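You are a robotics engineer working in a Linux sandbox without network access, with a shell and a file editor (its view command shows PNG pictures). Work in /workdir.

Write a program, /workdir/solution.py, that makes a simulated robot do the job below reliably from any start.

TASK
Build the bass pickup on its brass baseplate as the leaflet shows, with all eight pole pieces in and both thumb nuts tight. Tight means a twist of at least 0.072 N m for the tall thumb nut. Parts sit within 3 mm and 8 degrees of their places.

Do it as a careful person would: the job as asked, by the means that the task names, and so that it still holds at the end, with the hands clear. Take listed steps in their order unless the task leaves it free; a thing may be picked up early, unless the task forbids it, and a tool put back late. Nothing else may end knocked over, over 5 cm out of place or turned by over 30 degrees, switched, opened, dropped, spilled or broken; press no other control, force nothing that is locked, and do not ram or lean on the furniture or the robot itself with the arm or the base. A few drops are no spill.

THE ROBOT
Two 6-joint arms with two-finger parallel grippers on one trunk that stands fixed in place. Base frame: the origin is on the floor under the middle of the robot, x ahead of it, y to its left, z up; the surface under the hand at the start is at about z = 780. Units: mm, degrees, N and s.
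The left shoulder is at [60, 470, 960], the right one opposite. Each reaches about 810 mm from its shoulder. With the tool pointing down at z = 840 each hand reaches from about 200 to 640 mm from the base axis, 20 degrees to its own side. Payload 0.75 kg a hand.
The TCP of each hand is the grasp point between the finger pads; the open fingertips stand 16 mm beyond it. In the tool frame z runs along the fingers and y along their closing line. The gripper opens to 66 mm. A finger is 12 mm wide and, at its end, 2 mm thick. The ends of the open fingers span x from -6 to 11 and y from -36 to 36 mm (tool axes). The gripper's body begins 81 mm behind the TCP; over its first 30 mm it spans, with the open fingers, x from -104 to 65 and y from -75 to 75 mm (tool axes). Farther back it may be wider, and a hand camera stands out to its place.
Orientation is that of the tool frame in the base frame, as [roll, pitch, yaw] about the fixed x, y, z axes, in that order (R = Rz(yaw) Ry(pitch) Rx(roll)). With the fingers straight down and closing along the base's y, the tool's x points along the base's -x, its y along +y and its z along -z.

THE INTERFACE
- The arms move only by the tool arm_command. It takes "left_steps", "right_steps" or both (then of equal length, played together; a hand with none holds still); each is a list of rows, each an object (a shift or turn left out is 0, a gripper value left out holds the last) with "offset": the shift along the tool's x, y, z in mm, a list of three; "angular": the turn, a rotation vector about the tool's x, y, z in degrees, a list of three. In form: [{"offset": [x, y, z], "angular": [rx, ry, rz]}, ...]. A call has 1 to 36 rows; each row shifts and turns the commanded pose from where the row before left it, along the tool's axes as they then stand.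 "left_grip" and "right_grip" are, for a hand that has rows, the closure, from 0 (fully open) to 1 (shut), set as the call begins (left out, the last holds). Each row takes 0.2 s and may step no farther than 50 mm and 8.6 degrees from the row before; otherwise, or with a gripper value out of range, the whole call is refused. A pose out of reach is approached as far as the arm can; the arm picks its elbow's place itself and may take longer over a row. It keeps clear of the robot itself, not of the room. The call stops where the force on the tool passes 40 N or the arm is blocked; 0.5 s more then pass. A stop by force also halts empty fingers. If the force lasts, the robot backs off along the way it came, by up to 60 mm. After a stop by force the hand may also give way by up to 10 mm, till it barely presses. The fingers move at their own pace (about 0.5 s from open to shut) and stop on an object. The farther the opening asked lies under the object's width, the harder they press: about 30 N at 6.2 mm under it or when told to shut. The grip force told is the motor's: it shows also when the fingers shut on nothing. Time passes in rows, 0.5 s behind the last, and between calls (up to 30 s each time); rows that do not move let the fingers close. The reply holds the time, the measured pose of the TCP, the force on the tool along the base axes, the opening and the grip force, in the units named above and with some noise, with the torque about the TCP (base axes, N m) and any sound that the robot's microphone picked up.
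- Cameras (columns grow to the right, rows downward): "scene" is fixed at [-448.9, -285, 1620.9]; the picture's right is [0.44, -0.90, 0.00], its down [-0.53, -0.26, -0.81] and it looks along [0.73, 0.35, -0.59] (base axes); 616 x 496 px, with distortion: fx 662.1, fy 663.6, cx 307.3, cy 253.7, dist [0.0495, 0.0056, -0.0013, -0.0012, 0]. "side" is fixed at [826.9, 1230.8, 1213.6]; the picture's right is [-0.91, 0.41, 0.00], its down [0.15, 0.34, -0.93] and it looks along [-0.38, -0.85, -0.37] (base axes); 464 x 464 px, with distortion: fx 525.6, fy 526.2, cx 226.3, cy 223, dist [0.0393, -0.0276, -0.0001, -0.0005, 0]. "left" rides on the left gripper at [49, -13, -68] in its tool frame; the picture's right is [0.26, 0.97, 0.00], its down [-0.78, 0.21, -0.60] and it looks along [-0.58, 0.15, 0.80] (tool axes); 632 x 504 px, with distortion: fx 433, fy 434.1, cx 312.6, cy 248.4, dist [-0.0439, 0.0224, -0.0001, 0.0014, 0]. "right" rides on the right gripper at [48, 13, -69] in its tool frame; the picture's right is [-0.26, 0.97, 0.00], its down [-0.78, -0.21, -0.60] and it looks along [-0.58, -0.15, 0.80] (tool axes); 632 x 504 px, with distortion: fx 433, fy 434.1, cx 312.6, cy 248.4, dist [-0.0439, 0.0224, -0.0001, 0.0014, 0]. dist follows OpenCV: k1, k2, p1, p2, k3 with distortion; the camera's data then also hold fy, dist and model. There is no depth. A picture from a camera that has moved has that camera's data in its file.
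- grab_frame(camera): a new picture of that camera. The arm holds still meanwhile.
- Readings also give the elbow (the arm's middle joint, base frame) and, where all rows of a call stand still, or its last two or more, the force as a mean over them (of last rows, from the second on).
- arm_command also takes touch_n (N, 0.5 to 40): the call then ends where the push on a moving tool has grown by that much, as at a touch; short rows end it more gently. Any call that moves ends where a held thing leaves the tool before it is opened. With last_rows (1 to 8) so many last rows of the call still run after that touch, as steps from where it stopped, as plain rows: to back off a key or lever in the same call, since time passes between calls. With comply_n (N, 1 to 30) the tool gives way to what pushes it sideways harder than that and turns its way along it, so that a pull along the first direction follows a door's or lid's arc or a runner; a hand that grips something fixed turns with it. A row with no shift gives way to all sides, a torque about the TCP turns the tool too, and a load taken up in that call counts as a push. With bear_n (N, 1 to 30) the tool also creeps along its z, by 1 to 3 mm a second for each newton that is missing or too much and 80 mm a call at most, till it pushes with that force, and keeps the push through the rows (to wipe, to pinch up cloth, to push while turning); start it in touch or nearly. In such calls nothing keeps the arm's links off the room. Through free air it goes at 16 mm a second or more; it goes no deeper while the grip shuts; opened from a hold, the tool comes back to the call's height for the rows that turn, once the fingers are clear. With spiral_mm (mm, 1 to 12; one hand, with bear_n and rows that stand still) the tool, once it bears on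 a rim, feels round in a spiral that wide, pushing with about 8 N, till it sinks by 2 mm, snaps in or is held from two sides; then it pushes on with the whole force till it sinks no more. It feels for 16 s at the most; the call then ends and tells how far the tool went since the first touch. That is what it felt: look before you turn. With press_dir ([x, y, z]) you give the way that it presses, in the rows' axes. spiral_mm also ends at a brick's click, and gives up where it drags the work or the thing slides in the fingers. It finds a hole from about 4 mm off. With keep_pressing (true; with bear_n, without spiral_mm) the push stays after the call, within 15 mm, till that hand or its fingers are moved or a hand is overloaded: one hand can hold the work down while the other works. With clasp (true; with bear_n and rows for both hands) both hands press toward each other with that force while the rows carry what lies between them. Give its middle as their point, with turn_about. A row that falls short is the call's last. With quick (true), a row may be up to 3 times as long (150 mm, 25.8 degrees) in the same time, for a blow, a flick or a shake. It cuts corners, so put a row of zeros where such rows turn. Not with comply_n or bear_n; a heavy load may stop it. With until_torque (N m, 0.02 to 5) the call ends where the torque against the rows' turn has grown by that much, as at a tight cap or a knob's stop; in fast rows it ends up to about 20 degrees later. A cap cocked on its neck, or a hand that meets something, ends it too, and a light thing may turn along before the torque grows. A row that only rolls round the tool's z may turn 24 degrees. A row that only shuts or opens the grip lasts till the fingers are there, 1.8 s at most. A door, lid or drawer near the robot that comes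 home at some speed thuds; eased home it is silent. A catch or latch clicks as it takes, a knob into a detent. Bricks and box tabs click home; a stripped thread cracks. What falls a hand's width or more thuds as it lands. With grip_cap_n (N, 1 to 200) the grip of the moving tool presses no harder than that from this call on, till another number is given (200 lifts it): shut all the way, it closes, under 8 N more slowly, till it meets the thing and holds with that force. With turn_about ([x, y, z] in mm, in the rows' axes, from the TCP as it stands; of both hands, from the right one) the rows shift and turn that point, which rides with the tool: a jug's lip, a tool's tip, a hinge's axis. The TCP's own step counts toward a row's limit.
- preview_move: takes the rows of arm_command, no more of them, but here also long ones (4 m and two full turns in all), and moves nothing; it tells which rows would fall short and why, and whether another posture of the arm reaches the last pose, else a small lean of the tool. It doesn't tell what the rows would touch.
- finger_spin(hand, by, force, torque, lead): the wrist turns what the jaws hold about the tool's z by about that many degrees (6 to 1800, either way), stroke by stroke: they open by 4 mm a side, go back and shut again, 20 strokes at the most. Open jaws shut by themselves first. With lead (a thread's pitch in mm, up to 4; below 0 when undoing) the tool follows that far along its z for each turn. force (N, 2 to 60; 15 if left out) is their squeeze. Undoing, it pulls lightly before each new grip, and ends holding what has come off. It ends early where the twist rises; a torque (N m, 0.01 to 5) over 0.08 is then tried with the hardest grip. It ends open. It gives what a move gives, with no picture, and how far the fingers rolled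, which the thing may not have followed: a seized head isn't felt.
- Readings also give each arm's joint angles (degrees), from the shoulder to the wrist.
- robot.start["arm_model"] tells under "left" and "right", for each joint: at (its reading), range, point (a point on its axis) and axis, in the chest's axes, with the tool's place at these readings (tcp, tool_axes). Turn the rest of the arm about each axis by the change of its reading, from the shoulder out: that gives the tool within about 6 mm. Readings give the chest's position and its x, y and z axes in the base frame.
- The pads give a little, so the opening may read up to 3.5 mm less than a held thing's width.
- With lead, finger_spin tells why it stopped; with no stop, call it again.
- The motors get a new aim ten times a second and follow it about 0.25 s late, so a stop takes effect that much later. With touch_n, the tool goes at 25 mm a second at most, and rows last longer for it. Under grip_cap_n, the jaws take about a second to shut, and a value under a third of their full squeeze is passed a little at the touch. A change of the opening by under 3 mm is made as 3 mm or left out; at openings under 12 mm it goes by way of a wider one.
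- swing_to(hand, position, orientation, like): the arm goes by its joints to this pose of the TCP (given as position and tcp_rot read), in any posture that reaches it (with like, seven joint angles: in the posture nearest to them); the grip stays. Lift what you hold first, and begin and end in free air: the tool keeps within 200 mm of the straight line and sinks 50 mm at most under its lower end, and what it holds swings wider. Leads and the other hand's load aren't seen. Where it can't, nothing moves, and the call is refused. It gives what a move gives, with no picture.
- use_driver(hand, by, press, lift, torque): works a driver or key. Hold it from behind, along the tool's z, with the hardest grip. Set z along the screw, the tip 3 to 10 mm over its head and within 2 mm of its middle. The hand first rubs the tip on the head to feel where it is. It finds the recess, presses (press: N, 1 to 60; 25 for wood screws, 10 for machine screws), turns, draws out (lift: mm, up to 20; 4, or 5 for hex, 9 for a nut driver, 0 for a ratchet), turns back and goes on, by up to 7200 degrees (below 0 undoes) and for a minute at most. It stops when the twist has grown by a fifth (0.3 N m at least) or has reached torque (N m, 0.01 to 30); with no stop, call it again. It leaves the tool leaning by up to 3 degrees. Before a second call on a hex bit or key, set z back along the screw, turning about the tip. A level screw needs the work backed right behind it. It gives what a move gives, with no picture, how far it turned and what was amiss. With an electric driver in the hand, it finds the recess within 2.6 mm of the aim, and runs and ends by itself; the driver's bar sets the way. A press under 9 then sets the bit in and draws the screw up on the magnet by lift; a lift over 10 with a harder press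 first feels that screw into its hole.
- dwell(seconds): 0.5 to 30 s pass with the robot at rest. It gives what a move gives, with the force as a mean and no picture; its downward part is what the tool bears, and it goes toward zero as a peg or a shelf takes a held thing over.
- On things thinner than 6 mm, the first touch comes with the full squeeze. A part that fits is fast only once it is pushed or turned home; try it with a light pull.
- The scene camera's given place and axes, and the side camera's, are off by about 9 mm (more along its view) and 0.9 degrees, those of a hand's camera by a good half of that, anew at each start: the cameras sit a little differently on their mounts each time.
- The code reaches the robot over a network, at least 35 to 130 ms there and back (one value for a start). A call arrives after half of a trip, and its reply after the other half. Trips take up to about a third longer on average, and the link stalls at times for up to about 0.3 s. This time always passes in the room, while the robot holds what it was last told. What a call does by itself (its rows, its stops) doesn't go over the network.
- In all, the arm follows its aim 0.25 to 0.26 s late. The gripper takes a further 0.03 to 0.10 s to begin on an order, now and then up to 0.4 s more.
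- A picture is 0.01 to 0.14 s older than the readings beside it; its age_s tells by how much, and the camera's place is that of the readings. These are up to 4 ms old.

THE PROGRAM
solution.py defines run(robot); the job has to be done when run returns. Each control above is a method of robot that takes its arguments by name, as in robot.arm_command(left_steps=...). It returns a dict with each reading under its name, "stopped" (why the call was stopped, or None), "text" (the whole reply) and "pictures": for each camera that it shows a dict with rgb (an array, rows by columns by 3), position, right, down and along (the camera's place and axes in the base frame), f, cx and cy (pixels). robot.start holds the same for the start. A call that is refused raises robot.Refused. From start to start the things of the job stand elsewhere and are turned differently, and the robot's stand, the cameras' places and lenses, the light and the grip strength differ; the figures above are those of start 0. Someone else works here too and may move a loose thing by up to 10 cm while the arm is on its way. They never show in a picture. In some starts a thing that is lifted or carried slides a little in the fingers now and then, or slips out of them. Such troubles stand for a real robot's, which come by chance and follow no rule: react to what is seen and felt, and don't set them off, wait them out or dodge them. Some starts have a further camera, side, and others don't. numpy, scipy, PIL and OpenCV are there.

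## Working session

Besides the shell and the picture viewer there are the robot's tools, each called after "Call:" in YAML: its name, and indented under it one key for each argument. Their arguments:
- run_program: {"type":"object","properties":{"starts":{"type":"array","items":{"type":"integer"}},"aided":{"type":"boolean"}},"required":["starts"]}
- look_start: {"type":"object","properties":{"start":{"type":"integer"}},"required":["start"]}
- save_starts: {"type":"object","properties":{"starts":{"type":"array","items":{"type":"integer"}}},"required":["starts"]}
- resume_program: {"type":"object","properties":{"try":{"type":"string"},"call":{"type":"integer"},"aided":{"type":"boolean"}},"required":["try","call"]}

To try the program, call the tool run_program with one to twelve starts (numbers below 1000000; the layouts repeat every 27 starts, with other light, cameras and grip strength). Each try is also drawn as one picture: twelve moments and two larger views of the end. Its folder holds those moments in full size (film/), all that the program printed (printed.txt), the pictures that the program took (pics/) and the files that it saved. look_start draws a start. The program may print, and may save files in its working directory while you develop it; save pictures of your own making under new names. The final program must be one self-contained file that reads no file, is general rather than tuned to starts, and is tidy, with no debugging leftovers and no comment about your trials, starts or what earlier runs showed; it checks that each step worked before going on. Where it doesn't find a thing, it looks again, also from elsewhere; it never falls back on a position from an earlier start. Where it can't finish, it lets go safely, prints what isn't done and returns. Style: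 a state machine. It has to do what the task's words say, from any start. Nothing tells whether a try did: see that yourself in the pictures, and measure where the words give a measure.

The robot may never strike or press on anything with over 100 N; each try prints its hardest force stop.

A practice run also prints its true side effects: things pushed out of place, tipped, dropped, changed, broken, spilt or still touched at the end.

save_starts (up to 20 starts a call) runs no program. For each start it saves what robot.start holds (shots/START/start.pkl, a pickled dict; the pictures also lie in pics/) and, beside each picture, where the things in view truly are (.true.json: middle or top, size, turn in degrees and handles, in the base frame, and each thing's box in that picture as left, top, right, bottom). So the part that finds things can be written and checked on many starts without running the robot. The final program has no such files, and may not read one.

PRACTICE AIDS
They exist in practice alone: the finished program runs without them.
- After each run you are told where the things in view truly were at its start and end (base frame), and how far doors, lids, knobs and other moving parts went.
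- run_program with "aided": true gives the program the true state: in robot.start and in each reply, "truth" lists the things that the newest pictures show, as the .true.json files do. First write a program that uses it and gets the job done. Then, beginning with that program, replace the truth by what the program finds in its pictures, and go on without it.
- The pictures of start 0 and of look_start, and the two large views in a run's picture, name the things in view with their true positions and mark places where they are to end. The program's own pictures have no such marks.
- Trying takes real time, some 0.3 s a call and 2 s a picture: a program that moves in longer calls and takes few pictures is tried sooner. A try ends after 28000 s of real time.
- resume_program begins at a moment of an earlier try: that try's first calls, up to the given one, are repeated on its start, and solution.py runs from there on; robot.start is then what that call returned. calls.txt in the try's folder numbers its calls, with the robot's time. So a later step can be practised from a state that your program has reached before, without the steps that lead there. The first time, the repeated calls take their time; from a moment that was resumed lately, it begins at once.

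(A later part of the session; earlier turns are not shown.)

```bash
cd /workdir; cat src/3*.py
```

```text
# ---------------------------------------------------------------- pictures

BINS = 12


class Trace:
    """Edge samples as one picture shows them: points, pixels, and normals that point outward."""

    def __init__(self, points, pixels, normals, tones, lengths):
        self.points, self.pixels, self.normals, self.tones, self.lengths = points, pixels, normals, tones, lengths

    def __len__(self):
        return len(self.points)

    def bins(self, count=BINS, period=np.pi):
        return np.round(np.arctan2(self.normals[:, 1], self.normals[:, 0]) * count / period).astype(int) % count


class View:
    """A picture, the pose T of its camera, and the fingers in front of it."""

    def __init__(self, picture):
        self.rgb = np.asarray(picture["rgb"])[..., :3]
        self.focal = np.array([picture["f"], picture.get("fy", picture["f"])])
        self.centre = np.array([picture["cx"], picture["cy"]])
        self.lens = np.array(picture.get("dist", np.zeros(5)), float)
        axes = np.array([picture[name] for name in ("right", "down", "along")]).T
        self.T = pose(Rotation.from_matrix(axes).as_matrix(), picture["position"])
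        self.image = cv2.GaussianBlur(self.rgb.astype(np.float32), (0, 0), 0.6)
        self.fingers, self.mount = [], np.eye(4)

    @property
    def eye(self):
        return self.T[:3, 3]

    def depth(self, points):
        return (points - self.eye) @ self.T[:3, 2]

    def project(self, points):
        q = (points - self.eye) @ self.T[:3, :3]
        x, y = (np.clip(q[..., k] / np.maximum(q[..., 2], 1e-3), -1.5, 1.5) for k in (0, 1))
        k1, k2, p1, p2, k3 = self.lens
        r = x * x + y * y
        gain = 1 + r * (k1 + r * (k2 + r * k3))
        bent = [x * gain + 2 * p1 * x * y + p2 * (r + 2 * x * x), y * gain + p1 * (r + 2 * y * y) + 2 * p2 * x * y]
        return np.stack(bent, -1) * self.focal + self.centre

    def within(self, pixels, border=4):
        return ((pixels > border) & (pixels < np.array(self.rgb.shape[1::-1]) - 1 - border)).all(-1)

    def sees(self, points, others=(), margin=0.7):
        """Which points are in the picture and hidden neither by a finger nor by the (shape, pose) pairs."""
        seen = self.within(self.project(points)) & (self.depth(points) > 10)
        tool = self.T @ inverse(self.mount)
        for hulls, T, grown in [(self.fingers, tool, margin)] + [(s.hulls, T, -0.3) for s, T in others]:
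            back = inverse(T)
            eye, local = carry(back, self.eye[None])[0], carry(back, points)
            for hull in hulls:
                seen[seen] = ~hull.hides(eye, local[seen], grown)
        return seen

    def trace(self, shape, T, others=(), exact=True, margin=0.7):
        rows = shape.table[shape.table[:, 17] >= exact]
        rows = rows[self.sees(carry(T, rows[:, :3]), others, margin)]
        rows = rows[shape.showing(rows, carry(inverse(T), self.eye[None])[0])]
        points = carry(T, rows[:, :3])
        pixels = self.project(points)
        along = unit(self.project(points + 0.1 * rows[:, 3:6] @ T[:3, :3].T) - pixels)
        side = rows[:, 9:12] - rows[:, 6:9] * (rows[:, 9:12] * rows[:, 6:9]).sum(1, keepdims=True) / \
            (rows[:, 6:9] ** 2).sum(1, keepdims=True)
        outward = self.project(points + 0.1 * unit(side) @ T[:3, :3].T) - pixels
        normals = along[:, ::-1] * [-1, 1]
        normals *= np.where((normals * outward).sum(1) < 0, -1, 1)[:, None]
        return Trace(points, pixels, normals, rows[:, 12:15], rows[:, 15])

    def nearest_edges(self, trace, reach):
        """For each sample, how far along its normal the picture has an edge (nan: none within reach)."""
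        steps = np.arange(-reach - 1, reach + 1.1, 0.5)
        profile = 0
        for aside in (-1, 0, 1):
            start = trace.pixels + aside * trace.normals[:, ::-1] * [-1, 1]
            grid = (start[:, None] + steps[:, None] * trace.normals[:, None]).astype(np.float32)
            profile = profile + cv2.remap(self.image, grid[..., 0], grid[..., 1], cv2.INTER_CUBIC,
                                          borderMode=cv2.BORDER_REPLICATE) / 3
        slope = profile[:, 2:] - profile[:, :-2]
        power = np.where(trace.tones.any(1)[:, None], (slope * trace.tones[:, None]).sum(2), np.sqrt((slope ** 2).mean(2)))
        before, here, after, steps = power[:, :-2], power[:, 1:-1], power[:, 2:], steps[2:-2]
        merit = np.where((here >= before) & (here > after) & (here > 3), np.sqrt(np.abs(here)) * np.exp(-(steps / reach) ** 2), 0)
        best = (np.arange(len(merit)), merit.argmax(1))
        bend = np.minimum(before[best] - 2 * here[best] + after[best], -1e-6)
        return np.where(merit[best] > 0, steps[best[1]] + 0.25 * (before[best] - after[best]) / bend, np.nan)

    def leverage(self, trace, pivot):
        """Pixels along each normal for a step of the thing: mm along and degrees about the axes."""
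        slope = np.stack([((self.project(trace.points + 0.01 * e) - trace.pixels) * trace.normals).sum(1) for e in (X, Y, Z)], 1) * 100
        return np.c_[slope, np.radians(np.cross(trace.points - pivot, slope))]

    def thin_edges(self):
        """For each pixel on an edge the bin of the edge's direction, and -1 elsewhere."""
        level = 16 * np.sqrt(cv2.GaussianBlur(self.image, (0, 0), 0.6) + 8)
        gx, gy = cv2.Scharr(level, -1, 1, 0) / 32, cv2.Scharr(level, -1, 0, 1) / 32
        direction = 0.5 * np.arctan2(2 * (gx * gy).mean(2), (gx * gx - gy * gy).mean(2))
        size = np.sqrt((gx * gx + gy * gy).mean(2))
        v, u = np.indices(size.shape, np.float32)
        peak = size > 1.8 + 2.5 * np.percentile(size, 30)
        for sign in (-1, 1):
            peak &= size >= cv2.remap(size, u + sign * np.cos(direction), v + sign * np.sin(direction), cv2.INTER_LINEAR)
        return np.where(peak, np.round(direction * BINS / np.pi) % BINS, -1).astype(np.int8)

    def silhouette(self, hulls, T, grown):
        """The pixels that solids at a pose cover, grown by so many pixels."""
        mask = np.zeros(self.rgb.shape[:2], np.uint8)
        for hull in hulls:
            corners = carry(T, hull.corners)
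            corners = np.linspace(corners, corners[np.argmax(self.depth(corners))], 8).reshape(-1, 3)
            corners = corners[self.depth(corners) > 10]
            if len(corners) > 2:
                cv2.fillConvexPoly(mask, cv2.convexHull(np.round(self.project(corners)).astype(np.int32)), 1)
        return cv2.dilate(mask, np.ones((2 * grown + 1,) * 2)) > 0


class Fit:
    """A measured pose, what the pictures tell about it, and how many samples met an edge."""

    def __init__(self, T, information, seen, met):
        self.T, self.information, self.seen, self.met = T, information, seen, met
        self.share = met / max(seen, 1)
        self.merit = met - 0.5 * seen


def fit_pose(views, shape, T, prior, reaches, others=(), expected=None, pivot=None, margin=0.7):
    """Moves a shape until its edges lie on those of the pictures.

    prior is the information about the step from the expected pose, taken about the pivot.
    """
    expected = T if expected is None else expected
    handle = np.eye(4) if pivot is None else inverse(expected) @ shift(*pivot)
    for reach in reaches:
        levers, misses, seen = [np.zeros((0, 6))], [np.zeros(0)], 0
        for view in views:
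            trace = view.trace(shape, T, others, margin=margin)
            if len(trace):
                miss = view.nearest_edges(trace, reach)
                found = np.isfinite(miss)
                levers.append(view.leverage(trace, (T @ handle)[:3, 3])[found])
                misses.append(miss[found])
                seen += len(trace)
        levers, misses = np.vstack(levers), np.concatenate(misses)
        pull, step, noise = prior @ difference(T @ handle, expected @ handle), np.zeros(6), max(reach / 3, 0.6)
        for scale in (2.0, 1.0, 0.7, 0.7):
            weights = 1 / (1 + ((misses - levers @ step) / (scale * noise)) ** 2) / noise ** 2
            information = levers.T @ (levers * weights[:, None])
            step = np.linalg.solve(information + prior, levers.T @ (weights * misses) + pull)
        T = nudge(T @ handle, step) @ inverse(handle)
    return Fit(T, information, seen, int((np.abs(misses - levers @ step) < 1.0).sum()))


def bench_guesses(view, span):
    """Poses of the bench that bring its outline onto the borders between blue and wood."""
    image, trace = view.image, view.trace(BENCH, np.eye(4))
    if len(trace) < 30:
        return []
    warmth = cv2.GaussianBlur(np.clip(warm(image) / 0.06, -1, 1), (0, 0), 1.5)[::2, ::2]
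    gx, gy = cv2.Sobel(warmth, -1, 1, 0), cv2.Sobel(warmth, -1, 0, 1)
    size, pad = np.hypot(gx, gy) + 1e-6, span // 2 + 40
    votes = [np.maximum((gx * np.cos(a) + gy * np.sin(a)) / size, 0) ** 8 * np.minimum(size / 2.5, 1)
             for a in np.arange(24, dtype=np.float32) * np.pi / 12]
    votes = [np.pad(cv2.GaussianBlur(cv2.dilate(v, np.ones((3, 3))), (0, 0), 1), pad) for v in votes]
    bins = (trace.bins(24, 2 * np.pi) + np.where(trace.tones[:, 0] < 0, 12, 0)) % 24
    middle, matches = trace.pixels.mean(0), []
    for roll in (-6, -3, 0, 3, 6):
        for scale in (0.9, 0.95, 1, 1.05, 1.1):
            pixels = (trace.pixels - middle) @ turn(Z, roll)[:2, :2].T * scale + middle
            total = np.zeros((span + 1, span + 1), np.float32)
            for (u, v), b in zip(np.round(pixels / 2).astype(int) + pad - span // 2, bins):
                total += votes[b][v:v + span + 1, u:u + span + 1]
            best = np.unravel_index(total.argmax(), total.shape)
            matches.append((total[best], pixels + 2 * (np.array(best[::-1]) - span // 2)))
    guesses = []
    for _, pixels in sorted(matches, key=lambda m: -m[0])[:6]:
        T = shift(*view.eye)
        for _ in range(3):
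            points = carry(T @ shift(*-view.eye), trace.points)
            now = view.project(points)
            levers = np.vstack([view.leverage(Trace(points, now, np.tile(n, (len(now), 1)), None, None), T[:3, 3]) for n in np.eye(2)])
            damping = spread(T, 12.0, 4.0) * 500
            pull = damping @ difference(T, shift(*view.eye))
            T = nudge(T, np.linalg.solve(levers.T @ levers + damping, levers.T @ (pixels - now).T.ravel() + pull))
        guesses.append(T @ shift(*-view.eye))
    return guesses


def warm(image):
    """Below zero on the blue board, above it on wood and brass."""
    return (image[..., 0] - image[..., 2]) / (image.sum(-1) + 20)


def find_bench(views):
    """Roughly where the baseplate is in the base frame, from the pattern of blue and wood."""
    cell, reach = 5, np.array([150, 300])
    plane = np.stack(np.meshgrid(*[np.arange(-r, r + 1, cell) for r in reach], indexing="ij"), -1)
    pattern = np.where(inside(BOARD, plane) & ~inside(FRAME, plane) & ~inside(BLOCK, plane), -1, 1).astype(np.float32)
    used = (plane[..., 0] < 115).astype(np.float32)
    corner = np.array([240, -340]) - reach
    x, y = np.meshgrid(np.arange(corner[0], 800, cell), np.arange(corner[1], 760, cell), indexing="ij")
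    points, total = np.stack([x, y, np.full(x.shape, BOARD_Z)], -1), 0
    for view in views:
        pixels = view.project(points).astype(np.float32)
        colour = cv2.remap(cv2.GaussianBlur(view.image, (0, 0), 1), pixels[..., 0], pixels[..., 1], cv2.INTER_LINEAR)
        valid = (view.within(pixels) & (view.depth(points) > 50) & (colour.max(-1) > 60)).astype(np.float32)
        value = np.clip(warm(colour), -0.15, 0.25) * valid

        def summed(a, b):
            return cv2.matchTemplate(a, b, cv2.TM_CCORR)

        n = summed(valid, used) + 1
        mean_value, mean_pattern = summed(value, used) / n, summed(valid, pattern * used) / n
        joint = summed(value, pattern * used) / n - mean_value * mean_pattern
        variances = np.maximum(summed(value ** 2, used) / n - mean_value ** 2, 1e-3) * np.maximum(1 - mean_pattern ** 2, 0.3)
        total = total + cv2.GaussianBlur(np.maximum(joint, 0) ** 2 / variances * np.sqrt(n / used.sum()), (0, 0), 2)
    best = np.unravel_index(total.argmax(), total.shape)
    return np.r_[corner + reach + cell * np.array(best), 0.0], total[best]
```

```bash
cd /workdir; cat src/4*.py
```

```text
# ---------------------------------------------------------------- arms

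ELBOW, FOREARM, TOOL = np.array([59.55, 0.0, 300.0]), 300.0, 199.7
LOWEST, HIGHEST = np.array([-150, -95, 27, -165, 12, -170]), np.array([150, 66, 170, 165, 121, 170])
DOWN = np.diag([-1.0, 1.0, -1.0])

# The joints' softness: masses (kg) at elbow, wrist and tool; degrees of sag and of play, fixed and per N m.
MASSES = np.array([0.819, 0.828, 0.343])
SAG, PLAY, PLAY_UNDER_LOAD = np.array([[0, 0.165, 0.11, 1.1, 0.85, 0], [0.2, 0, 0, 0.13, 0.17, 0.17], [0, 0.115, 0.11, 0, 0, 0]])

# What calibration finds, and how large it usually is: the joints' zeros, the place of the
# shoulder relative to the bench, the place of the camera on the hand.
ERROR_SIZES = np.array([0.7, 0.7, 0.7, 2, 2, 2, 20, 20, 4, 0.4, 0.4, 0.7, 3.5, 3.5, 3.5, 0.8, 0.8, 0.8])
UNMODELLED = np.diag(np.repeat([0.25, 0.06], 3) ** 2)

# The least that waist, shoulder and elbow must turn (degrees per mm of a run-up) for friction to hold steady.
LEAST_RATES = np.array([0.028, 0.03, 0.07])
STILL = np.zeros(6)


def links(q):
    """Elbow, wrist and tool pose in the shoulder's frame."""
    upper = turn(Z, q[..., 0]) @ turn(Y, q[..., 1])
    fore = upper @ turn(Y, q[..., 2] - 90)
    hand = fore @ turn(X, q[..., 3]) @ turn(Y, q[..., 4]) @ turn(X, q[..., 5]) @ turn(Y, 90)
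    elbow = upper @ ELBOW
    wrist = elbow + FOREARM * fore[..., 0]
    return elbow, wrist, pose(hand, wrist + TOOL * hand[..., 2])


def forward(q):
    return links(q)[2]


def backward(T):
    """Joint angles for tool poses in the shoulder's frame, elbow up; nan where there are none."""
    x, y, z = np.moveaxis(T[..., :3, 3] - TOOL * T[..., :3, 2], -1, 0)
    upper, bend, span = np.linalg.norm(ELBOW), np.arctan2(ELBOW[0], ELBOW[2]), np.sqrt(x * x + y * y + z * z)
    with np.errstate(invalid="ignore"):
        rise = np.arctan2(z, np.hypot(x, y)) + np.arccos((upper ** 2 + span ** 2 - FOREARM ** 2) / (2 * upper * span))
        fold = np.arccos((span ** 2 - upper ** 2 - FOREARM ** 2) / (2 * upper * FOREARM))
    waist, shoulder, elbow = np.degrees([np.arctan2(y, x), np.pi / 2 - rise - bend, fold + bend])
    M = turn(Y, 90 - shoulder - elbow) @ turn(Z, -waist) @ T[..., :3, :3] @ turn(Y, -90)
    wrist = np.degrees([np.arctan2(M[..., 1, 0], -M[..., 2, 0]), np.arccos(np.clip(M[..., 0, 0], -1, 1)),
                        np.arctan2(M[..., 0, 1], M[..., 0, 2])])
    return np.stack([waist, shoulder, elbow, *wrist], -1)


def within_limits(q, margin=0.0):
    return ((q >= LOWEST + margin) & (q <= HIGHEST - margin)).all(-1)


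def line(A, B, n):
    """n poses evenly spaced from A to B."""
    return np.array([nudge(A, part * difference(A, B)) for part in np.linspace(0, 1, n)])


def slopes(poses, x):
    """How the poses made by a function of x change with each element of x."""
    here = poses(x)
    return np.stack([difference(here, poses(x + step)) for step in 1e-3 * np.eye(len(x))], -1) * 1e3


def lag(q, ways):
    """How far weight and friction leave the joints from their commands when they move these ways (1, 0 or -1)."""
    elbow, wrist, tool = links(np.vstack([q, q + 0.01 * np.eye(6)]))
    energy = np.c_[elbow[:, 2], wrist[:, 2], tool[:, 2, 3]] @ MASSES * 9.81e-3
    torque = (energy[0] - energy[1:]) / np.radians(0.01)
    return SAG * torque - ways * (PLAY + PLAY_UNDER_LOAD * np.abs(torque))


class Arm:
    """One arm: its calibration against the bench, and moves that allow for its joints' friction."""

    def __init__(self, robot, hand, origin):
        self.robot, self.hand = robot, hand
        self.side = {"left": -1, "right": 1}[hand]
        self.signs = np.array([self.side, 1, 1, self.side, 1, self.side])
        self.shoulder = shift(60, -470 * self.side, 960)
        self.anchor, self.engaged = shift(*-origin) @ self.shoulder, np.eye(3)
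        along = unit(np.array([-48, -12.8 * self.side, 66.8]))
        right = unit(np.cross(along, Z))
        self.nominal_mount = pose(np.c_[right, np.cross(along, right), along], (48, 12.8 * self.side, -69.1))
        self.errors, self.covariance, self.sightings = np.zeros(18), np.diag(ERROR_SIZES ** 2), []
        self.trim, self.first_view = np.eye(4), View(robot.start["pictures"][hand])
        self.read(robot.start)
        self.lose_aim()

    def read(self, reply):
        """Takes the joint angles from a reply, refined by the tool pose that it tells."""
        def reading(name):
            return np.array(reply[f"{self.hand}_{name}"], float)

        q = reading("joint angles")[[0, 1, 3, 4, 5, 6]] * self.signs
        told = pose(Rotation.from_euler("xyz", reading("tcp_rot"), degrees=True).as_matrix(), reading("position"))
        weights = np.repeat([0.3, 0.9], 3)
        system = np.vstack([slopes(forward, q) * weights[:, None], np.eye(6)])
        miss = np.r_[difference(self.shoulder @ forward(q), told) * weights, np.zeros(6)]
        self.q = q + np.linalg.lstsq(system, miss, rcond=None)[0]
        self.gap, self.reply = float(reading("finger_gap")), reply

    # Where the arm truly is.

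    def base(self, errors=None):
        errors = self.errors if errors is None else errors
        return nudge(self.anchor, errors[6:12])

    @property
    def mount(self):
        return nudge(self.nominal_mount, self.errors[12:])

    def tool(self, q=None):
        return self.trim @ self.base() @ forward((self.q if q is None else q) + self.errors[:6])

    def joints(self, T):
        return backward(inverse(self.trim @ self.base()) @ T) - self.errors[:6]

    def cameras(self, q, errors):
        """Poses of the camera in the bench frame or, where q is nan, on the tool."""
        tools = self.base(errors) @ forward(np.nan_to_num(q) + errors[:6])
        return np.where(np.isnan(q[..., :1, None]), np.eye(4), tools) @ nudge(self.nominal_mount, errors[12:])

    def doubt(self, q, slack):
        """Covariance of the camera's pose, if the board may have slid by about slack."""
        J = slopes(lambda errors: self.cameras(q, errors), self.errors)
        slid = slack * slopes(lambda x: nudge(np.eye(4), x * [1, 1, 0, 0, 0, 0.15]) @ self.cameras(q, self.errors), np.zeros(6))
        return J @ self.covariance @ J.T + slid @ slid.T + UNMODELLED

    def calibrate(self):
        q, seen, weights = map(np.array, zip(*self.sightings))
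        prior = np.diag(ERROR_SIZES ** -2.0)
        for damping in (1e-4, 0.01, 0.05):
            miss, J = difference(self.cameras(q, self.errors), seen), slopes(lambda e: self.cameras(q, e), self.errors)
            trust = 1 / (1 + damping * np.einsum("ni,nij,nj->n", miss, weights, miss))
            weighted = np.swapaxes(J, 1, 2) @ weights * trust[:, None, None]
            self.covariance = np.linalg.inv(prior + (weighted @ J).sum(0))
            self.errors = self.errors + self.covariance @ ((weighted @ miss[..., None]).sum(0)[:, 0] - prior @ self.errors)

    def locate(self, view, shape, others=(), slack=0.0):
        """Sets a view's pose from the calibration and a fixed shape that it shows; gives the sighting, if any."""
        view.T, view.mount, doubt = self.cameras(view.q, self.errors), self.mount, self.doubt(view.q, slack)
        margin = 1 + 2 * np.sqrt(self.covariance.diagonal()[12:15].max())
        trace = view.trace(shape, np.eye(4), others, margin=margin)
        view.share = 0
        if len(trace) < 20:
            return None
        levers = view.leverage(trace, view.eye)
        reach = 3 * np.sqrt(((levers @ doubt) * levers).sum(1).mean())
        guesses = [np.eye(4)] + (bench_guesses(view, 2 * int(min(reach, 100) / 2 + 5)) if reach > 9 and shape is BENCH else [])
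        reaches = [r for r in (16, 10, 6) if r < 1.5 * reach] + [4, 2.5, 2]
        prior = np.linalg.inv(doubt)
        fit = max((fit_pose([view], shape, T, prior, reaches, others, np.eye(4), view.eye, margin) for T in guesses),
                  key=lambda f: f.merit)
        view.share = fit.met / (fit.seen + 5)
        if fit.share < 0.5 or fit.met < 20:
            return None
        expected, view.T = view.T, inverse(fit.T) @ view.T
        information = fit.information + 1e-3 * prior
        alone = nudge(view.T, np.linalg.solve(information, prior @ difference(expected, view.T)))
        return view.q, alone, np.linalg.inv(np.linalg.inv(information) + UNMODELLED)

    def foresee(self, q):
        """A view with the pose that the camera would have at these joint angles, the fingers open."""
        view = copy.copy(self.first_view)
        view.T, view.mount, view.fingers = self.cameras(q, self.errors), self.mount, OPEN_FINGERS
        return view

    def picture(self):
        view = View(self.robot.grab_frame(camera=self.hand)["pictures"][self.hand])
        view.q, view.arm, view.fingers = self.q, self, finger_hulls(self.gap)
        return view

    def learn(self, view, sighting):
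        """Improves the calibration by a sighting, and trims it to agree with this latest view."""
        if sighting:
            self.sightings.append(sighting)
            self.calibrate()
        view.mount, self.trim = self.mount, view.T @ inverse(self.cameras(self.q, self.errors))
        note("view", view, sighting is not None)  #dev

    def slide(self, motion):
        """Allows for a motion of the room relative to the board."""
        self.anchor = motion @ self.anchor
        self.sightings = [(q, seen if np.isnan(q[0]) else motion @ seen, weight) for q, seen, weight in self.sightings]

    def find_fingers(self, views):
        """Learns where the camera is on the hand from pictures that all show the open fingers."""
        view = copy.copy(views[0])
        view.image = np.percentile([v.image for v in views], 70, axis=0).astype(np.float32)
        view.q, view.fingers = np.full(6, np.nan), []
        sighting = self.locate(view, finger_shape(FULL_GAP))
        if sighting:
            self.sightings.append(sighting)
            self.calibrate()
        return sighting is not None

    # Moves. The aim is the commanded pose in the shoulder's frame; it is only guessed after a stop or a push.

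    def lose_aim(self):
        self.aim, self.guessed = forward(self.q), True

    def take_aim(self):
        """If the aim is only guessed, tells the arm to stay where it is. This is done in free air."""
        if self.guessed:
            self.aim = forward(self.q - lag(self.q, STILL))
            T = self.shoulder @ self.aim
            self.read(self.robot.swing_to(hand=self.hand, position=T[:3, 3].tolist(),
                                          orientation=Rotation.from_matrix(T[:3, :3]).as_euler("xyz", degrees=True).tolist(),
                                          like=np.insert(backward(self.aim) * self.signs, 2, 0).tolist()))
            self.guessed = False

    def steps_to(self, aims):
        """The rows that lead through commanded poses, one for each or more where they lie far apart."""
        reached, steps = self.aim, []
        for aim in aims:
            step = difference(reached, aim)
            for goal in line(reached, aim, int(max(np.linalg.norm(step[:3]) / 48, np.linalg.norm(step[3:]) / 8.4)) + 2)[1:]:
                step = difference(np.eye(4), inverse(reached) @ goal)
                steps.append(np.r_[step[:3].round(1), step[3:].round(2)])
                reached = reached @ nudge(np.eye(4), steps[-1])
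        return steps

    def play(self, steps, gap=None, **options):
        """Plays rows. Tells whether they all ran."""
        if gap is not None:
            options[f"{self.hand}_grip"] = float(np.clip(1 - gap / FULL_GAP, 0, 1))
        for some in (steps[first:first + 36] for first in range(0, len(steps), 36)):
            rows = [{"offset": step[:3].tolist(), "angular": step[3:].tolist()} for step in some]
            self.read(self.robot.arm_command(**{f"{self.hand}_steps": rows}, **options))
            if self.reply["stopped"] or "bear_n" in options:
                self.lose_aim()
                return not self.reply["stopped"]
            for step in some:
                self.aim = self.aim @ nudge(np.eye(4), step)
        note("sent", self)  #dev
        return True

    def send(self, aims, **options):
        if not self.play(self.steps_to(aims), **options):
            raise Setback(f"the {self.hand} arm was stopped: {self.reply['stopped']}")

    def follow(self, path, pace=40.0, **options):
        """Goes through closely spaced joint angles at about pace mm a row, easing in and out."""
        behind = np.nan_to_num(self.q - backward(self.aim))
        poses = forward(path)
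        steps = difference(poses[:-1], poses[1:])
        lengths = np.maximum(np.linalg.norm(steps[:, :3], axis=1) / pace, np.linalg.norm(steps[:, 3:], axis=1) / min(7.8, pace / 2))
        gone = np.r_[0, np.cumsum(lengths + 1e-6)]
        strides = np.r_[0.5, np.ones(int(np.ceil(max(gone[-1] - 1.3, 0)))), 0.55, 0.25]
        knots = np.stack([np.interp(np.cumsum(strides) / strides.sum() * gone[-1], gone, column) for column in path.T], 1)
        ways, before, commands = np.zeros(6), self.q, []
        for knot in knots:
            moving = np.abs(knot - before) > 0.03
            ways, before = np.where(moving, np.sign(knot - before), ways), np.where(moving, knot, before)
            if not commands:
                commands.append(self.q - 0.8 * lag(self.q, ways) - 0.2 * behind)
            commands.append(knot - lag(knot, ways))
        self.send(forward(np.array(commands)), **options)
        note("move", self, path[-1], ways, pace)  #dev

    def through(self, poses, pace=12.0, **options):
        """Goes from pose to pose in straight lines."""
        corners = [self.tool(), *poses]
        path = self.joints(np.vstack([corners[:1]] + [line(a, b, 7)[1:] for a, b in zip(corners, corners[1:])]))
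        if not np.isfinite(path).all():
            raise Setback(f"the {self.hand} arm cannot reach along its way")
        self.follow(path, pace, **options)

    def glide(self, shifts):
        """Shifts the aim by each of these vectors (bench axes, from where it is) without turning it."""
        self.send(pose(self.aim[:3, :3], self.aim[:3, 3] + np.array(shifts) @ self.base()[:3, :3]))

    def misses(self, T, points):
        """From where points of the tool are to where they are at pose T."""
        return carry(T, points) - carry(self.tool(), points)

    def engage(self, T, way, side):
        """Chooses which way the big joints are to turn on a run-up along way, and gives its slanted direction."""
        q = self.joints(T)
        levers = self.base()[:3, :3] @ (links(q + 0.01 * np.eye(6)[:3])[1] - links(q)[1]).T * 100
        signs = np.array(list(itertools.product((-1, 1), repeat=3)))
        leads = (signs * np.maximum(signs * np.linalg.solve(levers, way), LEAST_RATES)) @ levers.T
        leads /= np.maximum(leads @ way, 0.1)[:, None]
        best = (np.linalg.norm(leads - way, axis=1) + 0.3 * (leads - way) @ unit(side)).argmin()
        self.engaged = levers * signs[best]
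        return leads[best]

    def advance(self, T, way, points=PINCH[None]):
        """A short step along way to pose T, in which no big joint has to turn back."""
        weights = np.eye(3) - 0.6 * np.outer(way, way)
        self.glide([self.engaged @ nnls(weights @ self.engaged, weights @ self.misses(T, points).mean(0))[0]])

    def home(self, T, way, tolerance, side, points=PINCH[None], tries=4):
        """Brings points of the tool to where they are at pose T, coming along way and, if free to, a little from side.

        The joints follow small corrections only while they keep turning the same way, so these are
        made during a run-up. That is repeated if it ends too far off.
        """
        if not within_limits(self.joints(T), -2):
            raise Setback(f"the {self.hand} arm cannot reach its goal")
        self.take_aim()
        lead, handle, bias = self.engage(T, way, side), shift(*points.mean(0)), np.zeros(6)
        for attempt in range(tries):
            stages = [shift(*-back * lead) @ T for back in (21, 14, 7.5, 4.5, 2, 0)]
            self.through([nudge(stage @ handle, bias) @ inverse(handle) for stage in stages[:3]], 9)
            bias += 0.7 * difference(self.tool() @ handle, stages[2] @ handle)
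            for stage in stages[3:]:
                self.advance(stage, way, points)
            off = np.linalg.norm(np.cross(self.misses(T, points), way), axis=1).max()
            note("home", self, T, way, points, lead, off)  #dev
            if off < tolerance * (1 + attempt / 4):
                break

    def rise(self, height, way=Z):
        self.through([shift(*height * way) @ self.tool()])

    def feel(self, width):
        """Presses down and feels round for a hole."""
        self.play([STILL, STILL], bear_n=6, spiral_mm=width, press_dir=(-self.tool()[2, :3]).round(3).tolist())

    def grip(self, gap):
        self.send([self.aim], gap=gap)

    def roll(self, degrees, pace, gap, aims=(), **options):
        """Sets the jaws, moves to the aims and rolls the tool about its axis at pace degrees a row."""
        n = int(np.ceil(abs(degrees) / pace))
        return self.play([STILL, *self.steps_to(aims), *[np.eye(6)[5] * round(degrees / n, 2)] * n], gap, **options)
```

```bash
cd /workdir; cat src/5*.py
```

```text
# ---------------------------------------------------------------- keeping clear

def box(x0, x1, y0, y1, z0, z1):
    return Hull([(x, y, z) for x in (x0, x1) for y in (y0, y1) for z in (z0, z1)])


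def wedge(side, y0, y1):
    return Hull([(x, y, z) for x, z in side for y in (y0, y1)])


# The furniture round the bench: table, flight case, guitar, leaflet and its stand, valves, plug.
FURNITURE = Shape(1.0)
FURNITURE.hulls = [
    box(-180, 700, -900, 900, 700, TABLE_Z), box(127.5, 700, -149, 900, 700, 877.5), box(165, 700, -75, 900, 700, 938),
    wedge([(-142, 780), (-12, 1055), (62, 1055), (-100, 780)], 299, 800), wedge([(-100, 780), (40, 1020), (90, 780)], 360, 800),
    box(125, 180, -400, -345, 700, 872), box(136, 220, -275, -220, 700, 795)]
ZONE = (-168.0, 124.0, -304.0, 298.0)
SAFE = 12.0


def skin(corners, pitch):
    """Points over the faces of a solid with eight corners, listed like those of a box."""
    c = np.reshape(corners, (2, 2, 2, 3)).astype(float)
    ticks = [np.linspace(0, 1, 2 + int(np.linalg.norm(np.diff(c, axis=k), axis=-1).max() / pitch)) for k in range(3)]
    points = np.einsum("ia,jb,kc,abcd->ijkd", *[np.c_[1 - t, t] for t in ticks], c)
    outer = np.ones(points.shape[:3], bool)
    outer[1:-1, 1:-1, 1:-1] = False
    return points[outer]


def balls(points, radius):
    return np.c_[points, np.full(len(points), float(radius))]


def finger_balls():
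    """One finger as balls (centre and radius), closer together near its tip."""
    tip, root = FINGER[:4] + np.outer([0, 1.3, 0, 1.3], Y), FINGER[4:]
    return np.vstack([balls(skin([tip + a * (root - tip), tip + b * (root - tip)], pitch), radius)
                      for a, b, pitch, radius in ((0, 0.1, 2.2, 0.3), (0.14, 0.3, 3.5, 0.5), (0.4, 1, 10, 3))] +
                     [balls(skin(KNUCKLE, 20), 4)])


FINGER_BALLS = finger_balls()
BODY_BALLS = np.vstack([balls(skin(box(*extent).corners, pitch), radius) for extent, pitch, radius in (
    ((-23, 23, -75, 75, -120, -81), 14, 3), ((-104, -40, -23, 23, -140, -97), 14, 3),
    ((23, 64, -24, 24, -90, -59), 14, 3), ((-24, 24, -32, 32, -200, -120), 24, 6))])


def hand_balls(gap):
    finger = FINGER_BALLS + [0, gap / 2, 0, 0]
    return np.vstack([finger, finger * [1, -1, 1, 1], BODY_BALLS])


HAND_CORNERS = hand_balls(10)[ConvexHull(hand_balls(10)[:, :3]).vertices, :3]


def moved(T, cloud):
    return np.concatenate([carry(T, cloud[:, :3]), np.broadcast_to(cloud[:, 3:], T.shape[:-2] + (len(cloud), 1))], -1).reshape(-1, 4)


class Room:
    """The solids that a hand has to keep clear of."""

    def __init__(self, hulls):
        self.hulls = hulls
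        self.low, self.high = np.array([h.low for h in hulls]), np.array([h.high for h in hulls])

    def clearance(self, cloud, enough=SAFE):
        """The smallest distance between the balls and the solids, up to enough."""
        low, high = cloud[:, :3] - cloud[:, 3:], cloud[:, :3] + cloud[:, 3:]
        for k in np.flatnonzero(((self.low < high.max(0) + enough) & (self.high > low.min(0) - enough)).all(1)):
            near = cloud[low[:, 2] < self.high[k, 2] + enough]
            near = near[(np.abs(near[:, :2] - (self.low[k, :2] + self.high[k, :2]) / 2) - near[:, 3:]
                         < (self.high[k, :2] - self.low[k, :2]) / 2 + enough).all(1)]
            if len(near):
                enough = min(enough, (self.hulls[k].distance(near[:, :3]) - near[:, 3]).min())
        return enough

    def arm_clearance(self, arm, q, cloud, enough=SAFE):
        """The same for a forearm and for balls that ride on its tool, at one or more postures."""
        elbow, wrist, _ = links(np.atleast_2d(q) + arm.errors[:6])
        forearm = carry(arm.base(), np.linspace(elbow, wrist, 8).reshape(-1, 3))
        return self.clearance(np.vstack([moved(arm.tool(q), cloud), balls(forearm, 48)]), enough)

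    def route(self, arm, goal, cloud, rng):
        """Joint angles from where the arm is to the goal, raised and bent as far as it takes to keep clear."""
        ends = np.array([arm.q, goal])
        needed = min(self.arm_clearance(arm, ends, cloud, 2 * SAFE) - 3, 2 * SAFE - 3)
        detours = [np.outer([rise, rise], -np.eye(6)[1]) for rise in (0, 2, 4, 7, 11, 16, 22, 30)]
        detours += [rng.normal(-np.eye(6)[1], [0.6, 0.6, 1, 1, 1, 0], (2, 6)) * size for size in np.linspace(4, 25, 120)]
        for detour in detours:
            corners = [arm.q, *np.clip(ends + detour, np.minimum(LOWEST, ends), np.maximum(HIGHEST, ends)), goal]
            legs = [np.linspace(a, b, 2 + int(np.abs(b - a).max() / 3))[1:] for a, b in zip(corners, corners[1:])]
            if all(self.arm_clearance(arm, legs[k], cloud, needed) >= needed for k in (0, 2, 1)):
                return np.vstack([arm.q, *legs])
        raise Setback(f"the {arm.hand} arm has no free way")


def grid(region, pitch):
    x0, x1, y0, y1 = region
    x, y = np.meshgrid(*[np.linspace(a, b, 1 + int(round((b - a) / pitch))) for a, b in ((x0, x1), (y0, y1))])
    return np.c_[x.ravel(), y.ravel()]


def around(point, reach):
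    """The part of the work zone near a point."""
    return (max(ZONE[0], point[0] - reach), min(ZONE[1], point[0] + reach),
            max(ZONE[2], point[1] - reach), min(ZONE[3], point[1] + reach))


def viewpoints(arms, room, region, distance, rng):
    """A few postures of the arms from which each spot of the region is seen twice.

    An arm that is not calibrated yet also gets postures that tell its errors apart.
    """
    size = max(region[1] - region[0], region[3] - region[2])
    spots = at_height(grid(region, np.clip(size / 8, 2, 20)), 800)
    cloud, options = hand_balls(FULL_GAP), []
    for arm in arms:
        n = 3000
        R = turn(Z, rng.uniform(-180, 180, n)) @ DOWN @ turn(X, rng.uniform(-15, 15, n)) @ turn(Y, rng.uniform(-5, 35, n))
        aim = arm.mount[:3, 3] + np.outer(distance * rng.uniform(0.8, 1.15, n), arm.mount[:3, :3] @ unit(Z - 0.15 * Y))
        postures = arm.joints(pose(R, spots[rng.integers(len(spots), size=n)] - (R @ aim[..., None])[..., 0]))
        for q in postures[within_limits(postures, 6)][:160]:
            if room.arm_clearance(arm, q, cloud, 25) >= 25:
                view = arm.foresee(q)
                sharp = np.clip(2.6 - 1.4 * np.linalg.norm(spots - view.eye, axis=1) / distance, 0, 1)
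                steep = np.clip((58 - angle(view.eye - spots, Z)) / 15, 0, 1)
                J = slopes(lambda errors: arm.cameras(q, errors), arm.errors) / np.repeat([1.0, 0.2], 3)[:, None]
                options.append((arm, q, view.sees(spots, [(FURNITURE, np.eye(4))], 3) * sharp * steep, J.T @ J))
    needs, known, chosen = np.full(len(spots), 2.0), {arm: np.linalg.inv(arm.covariance) for arm in arms}, []

    def gain(option):
        arm, _, seen, information = option
        learned = np.linalg.slogdet(known[arm] + information)[1] - np.linalg.slogdet(known[arm])[1]
        return (np.minimum(needs, seen) * needs).mean() + 0.02 * max(learned - 4, 0)

    while options and len(chosen) < 16:
        best = max(range(len(options)), key=lambda k: gain(options[k]))
        if gain(options[best]) < 0.012:
            break
        arm, q, seen, information = options.pop(best)
        needs, known[arm] = np.maximum(needs - seen, 0), known[arm] + information
        chosen.append((arm, q))
    return chosen
```

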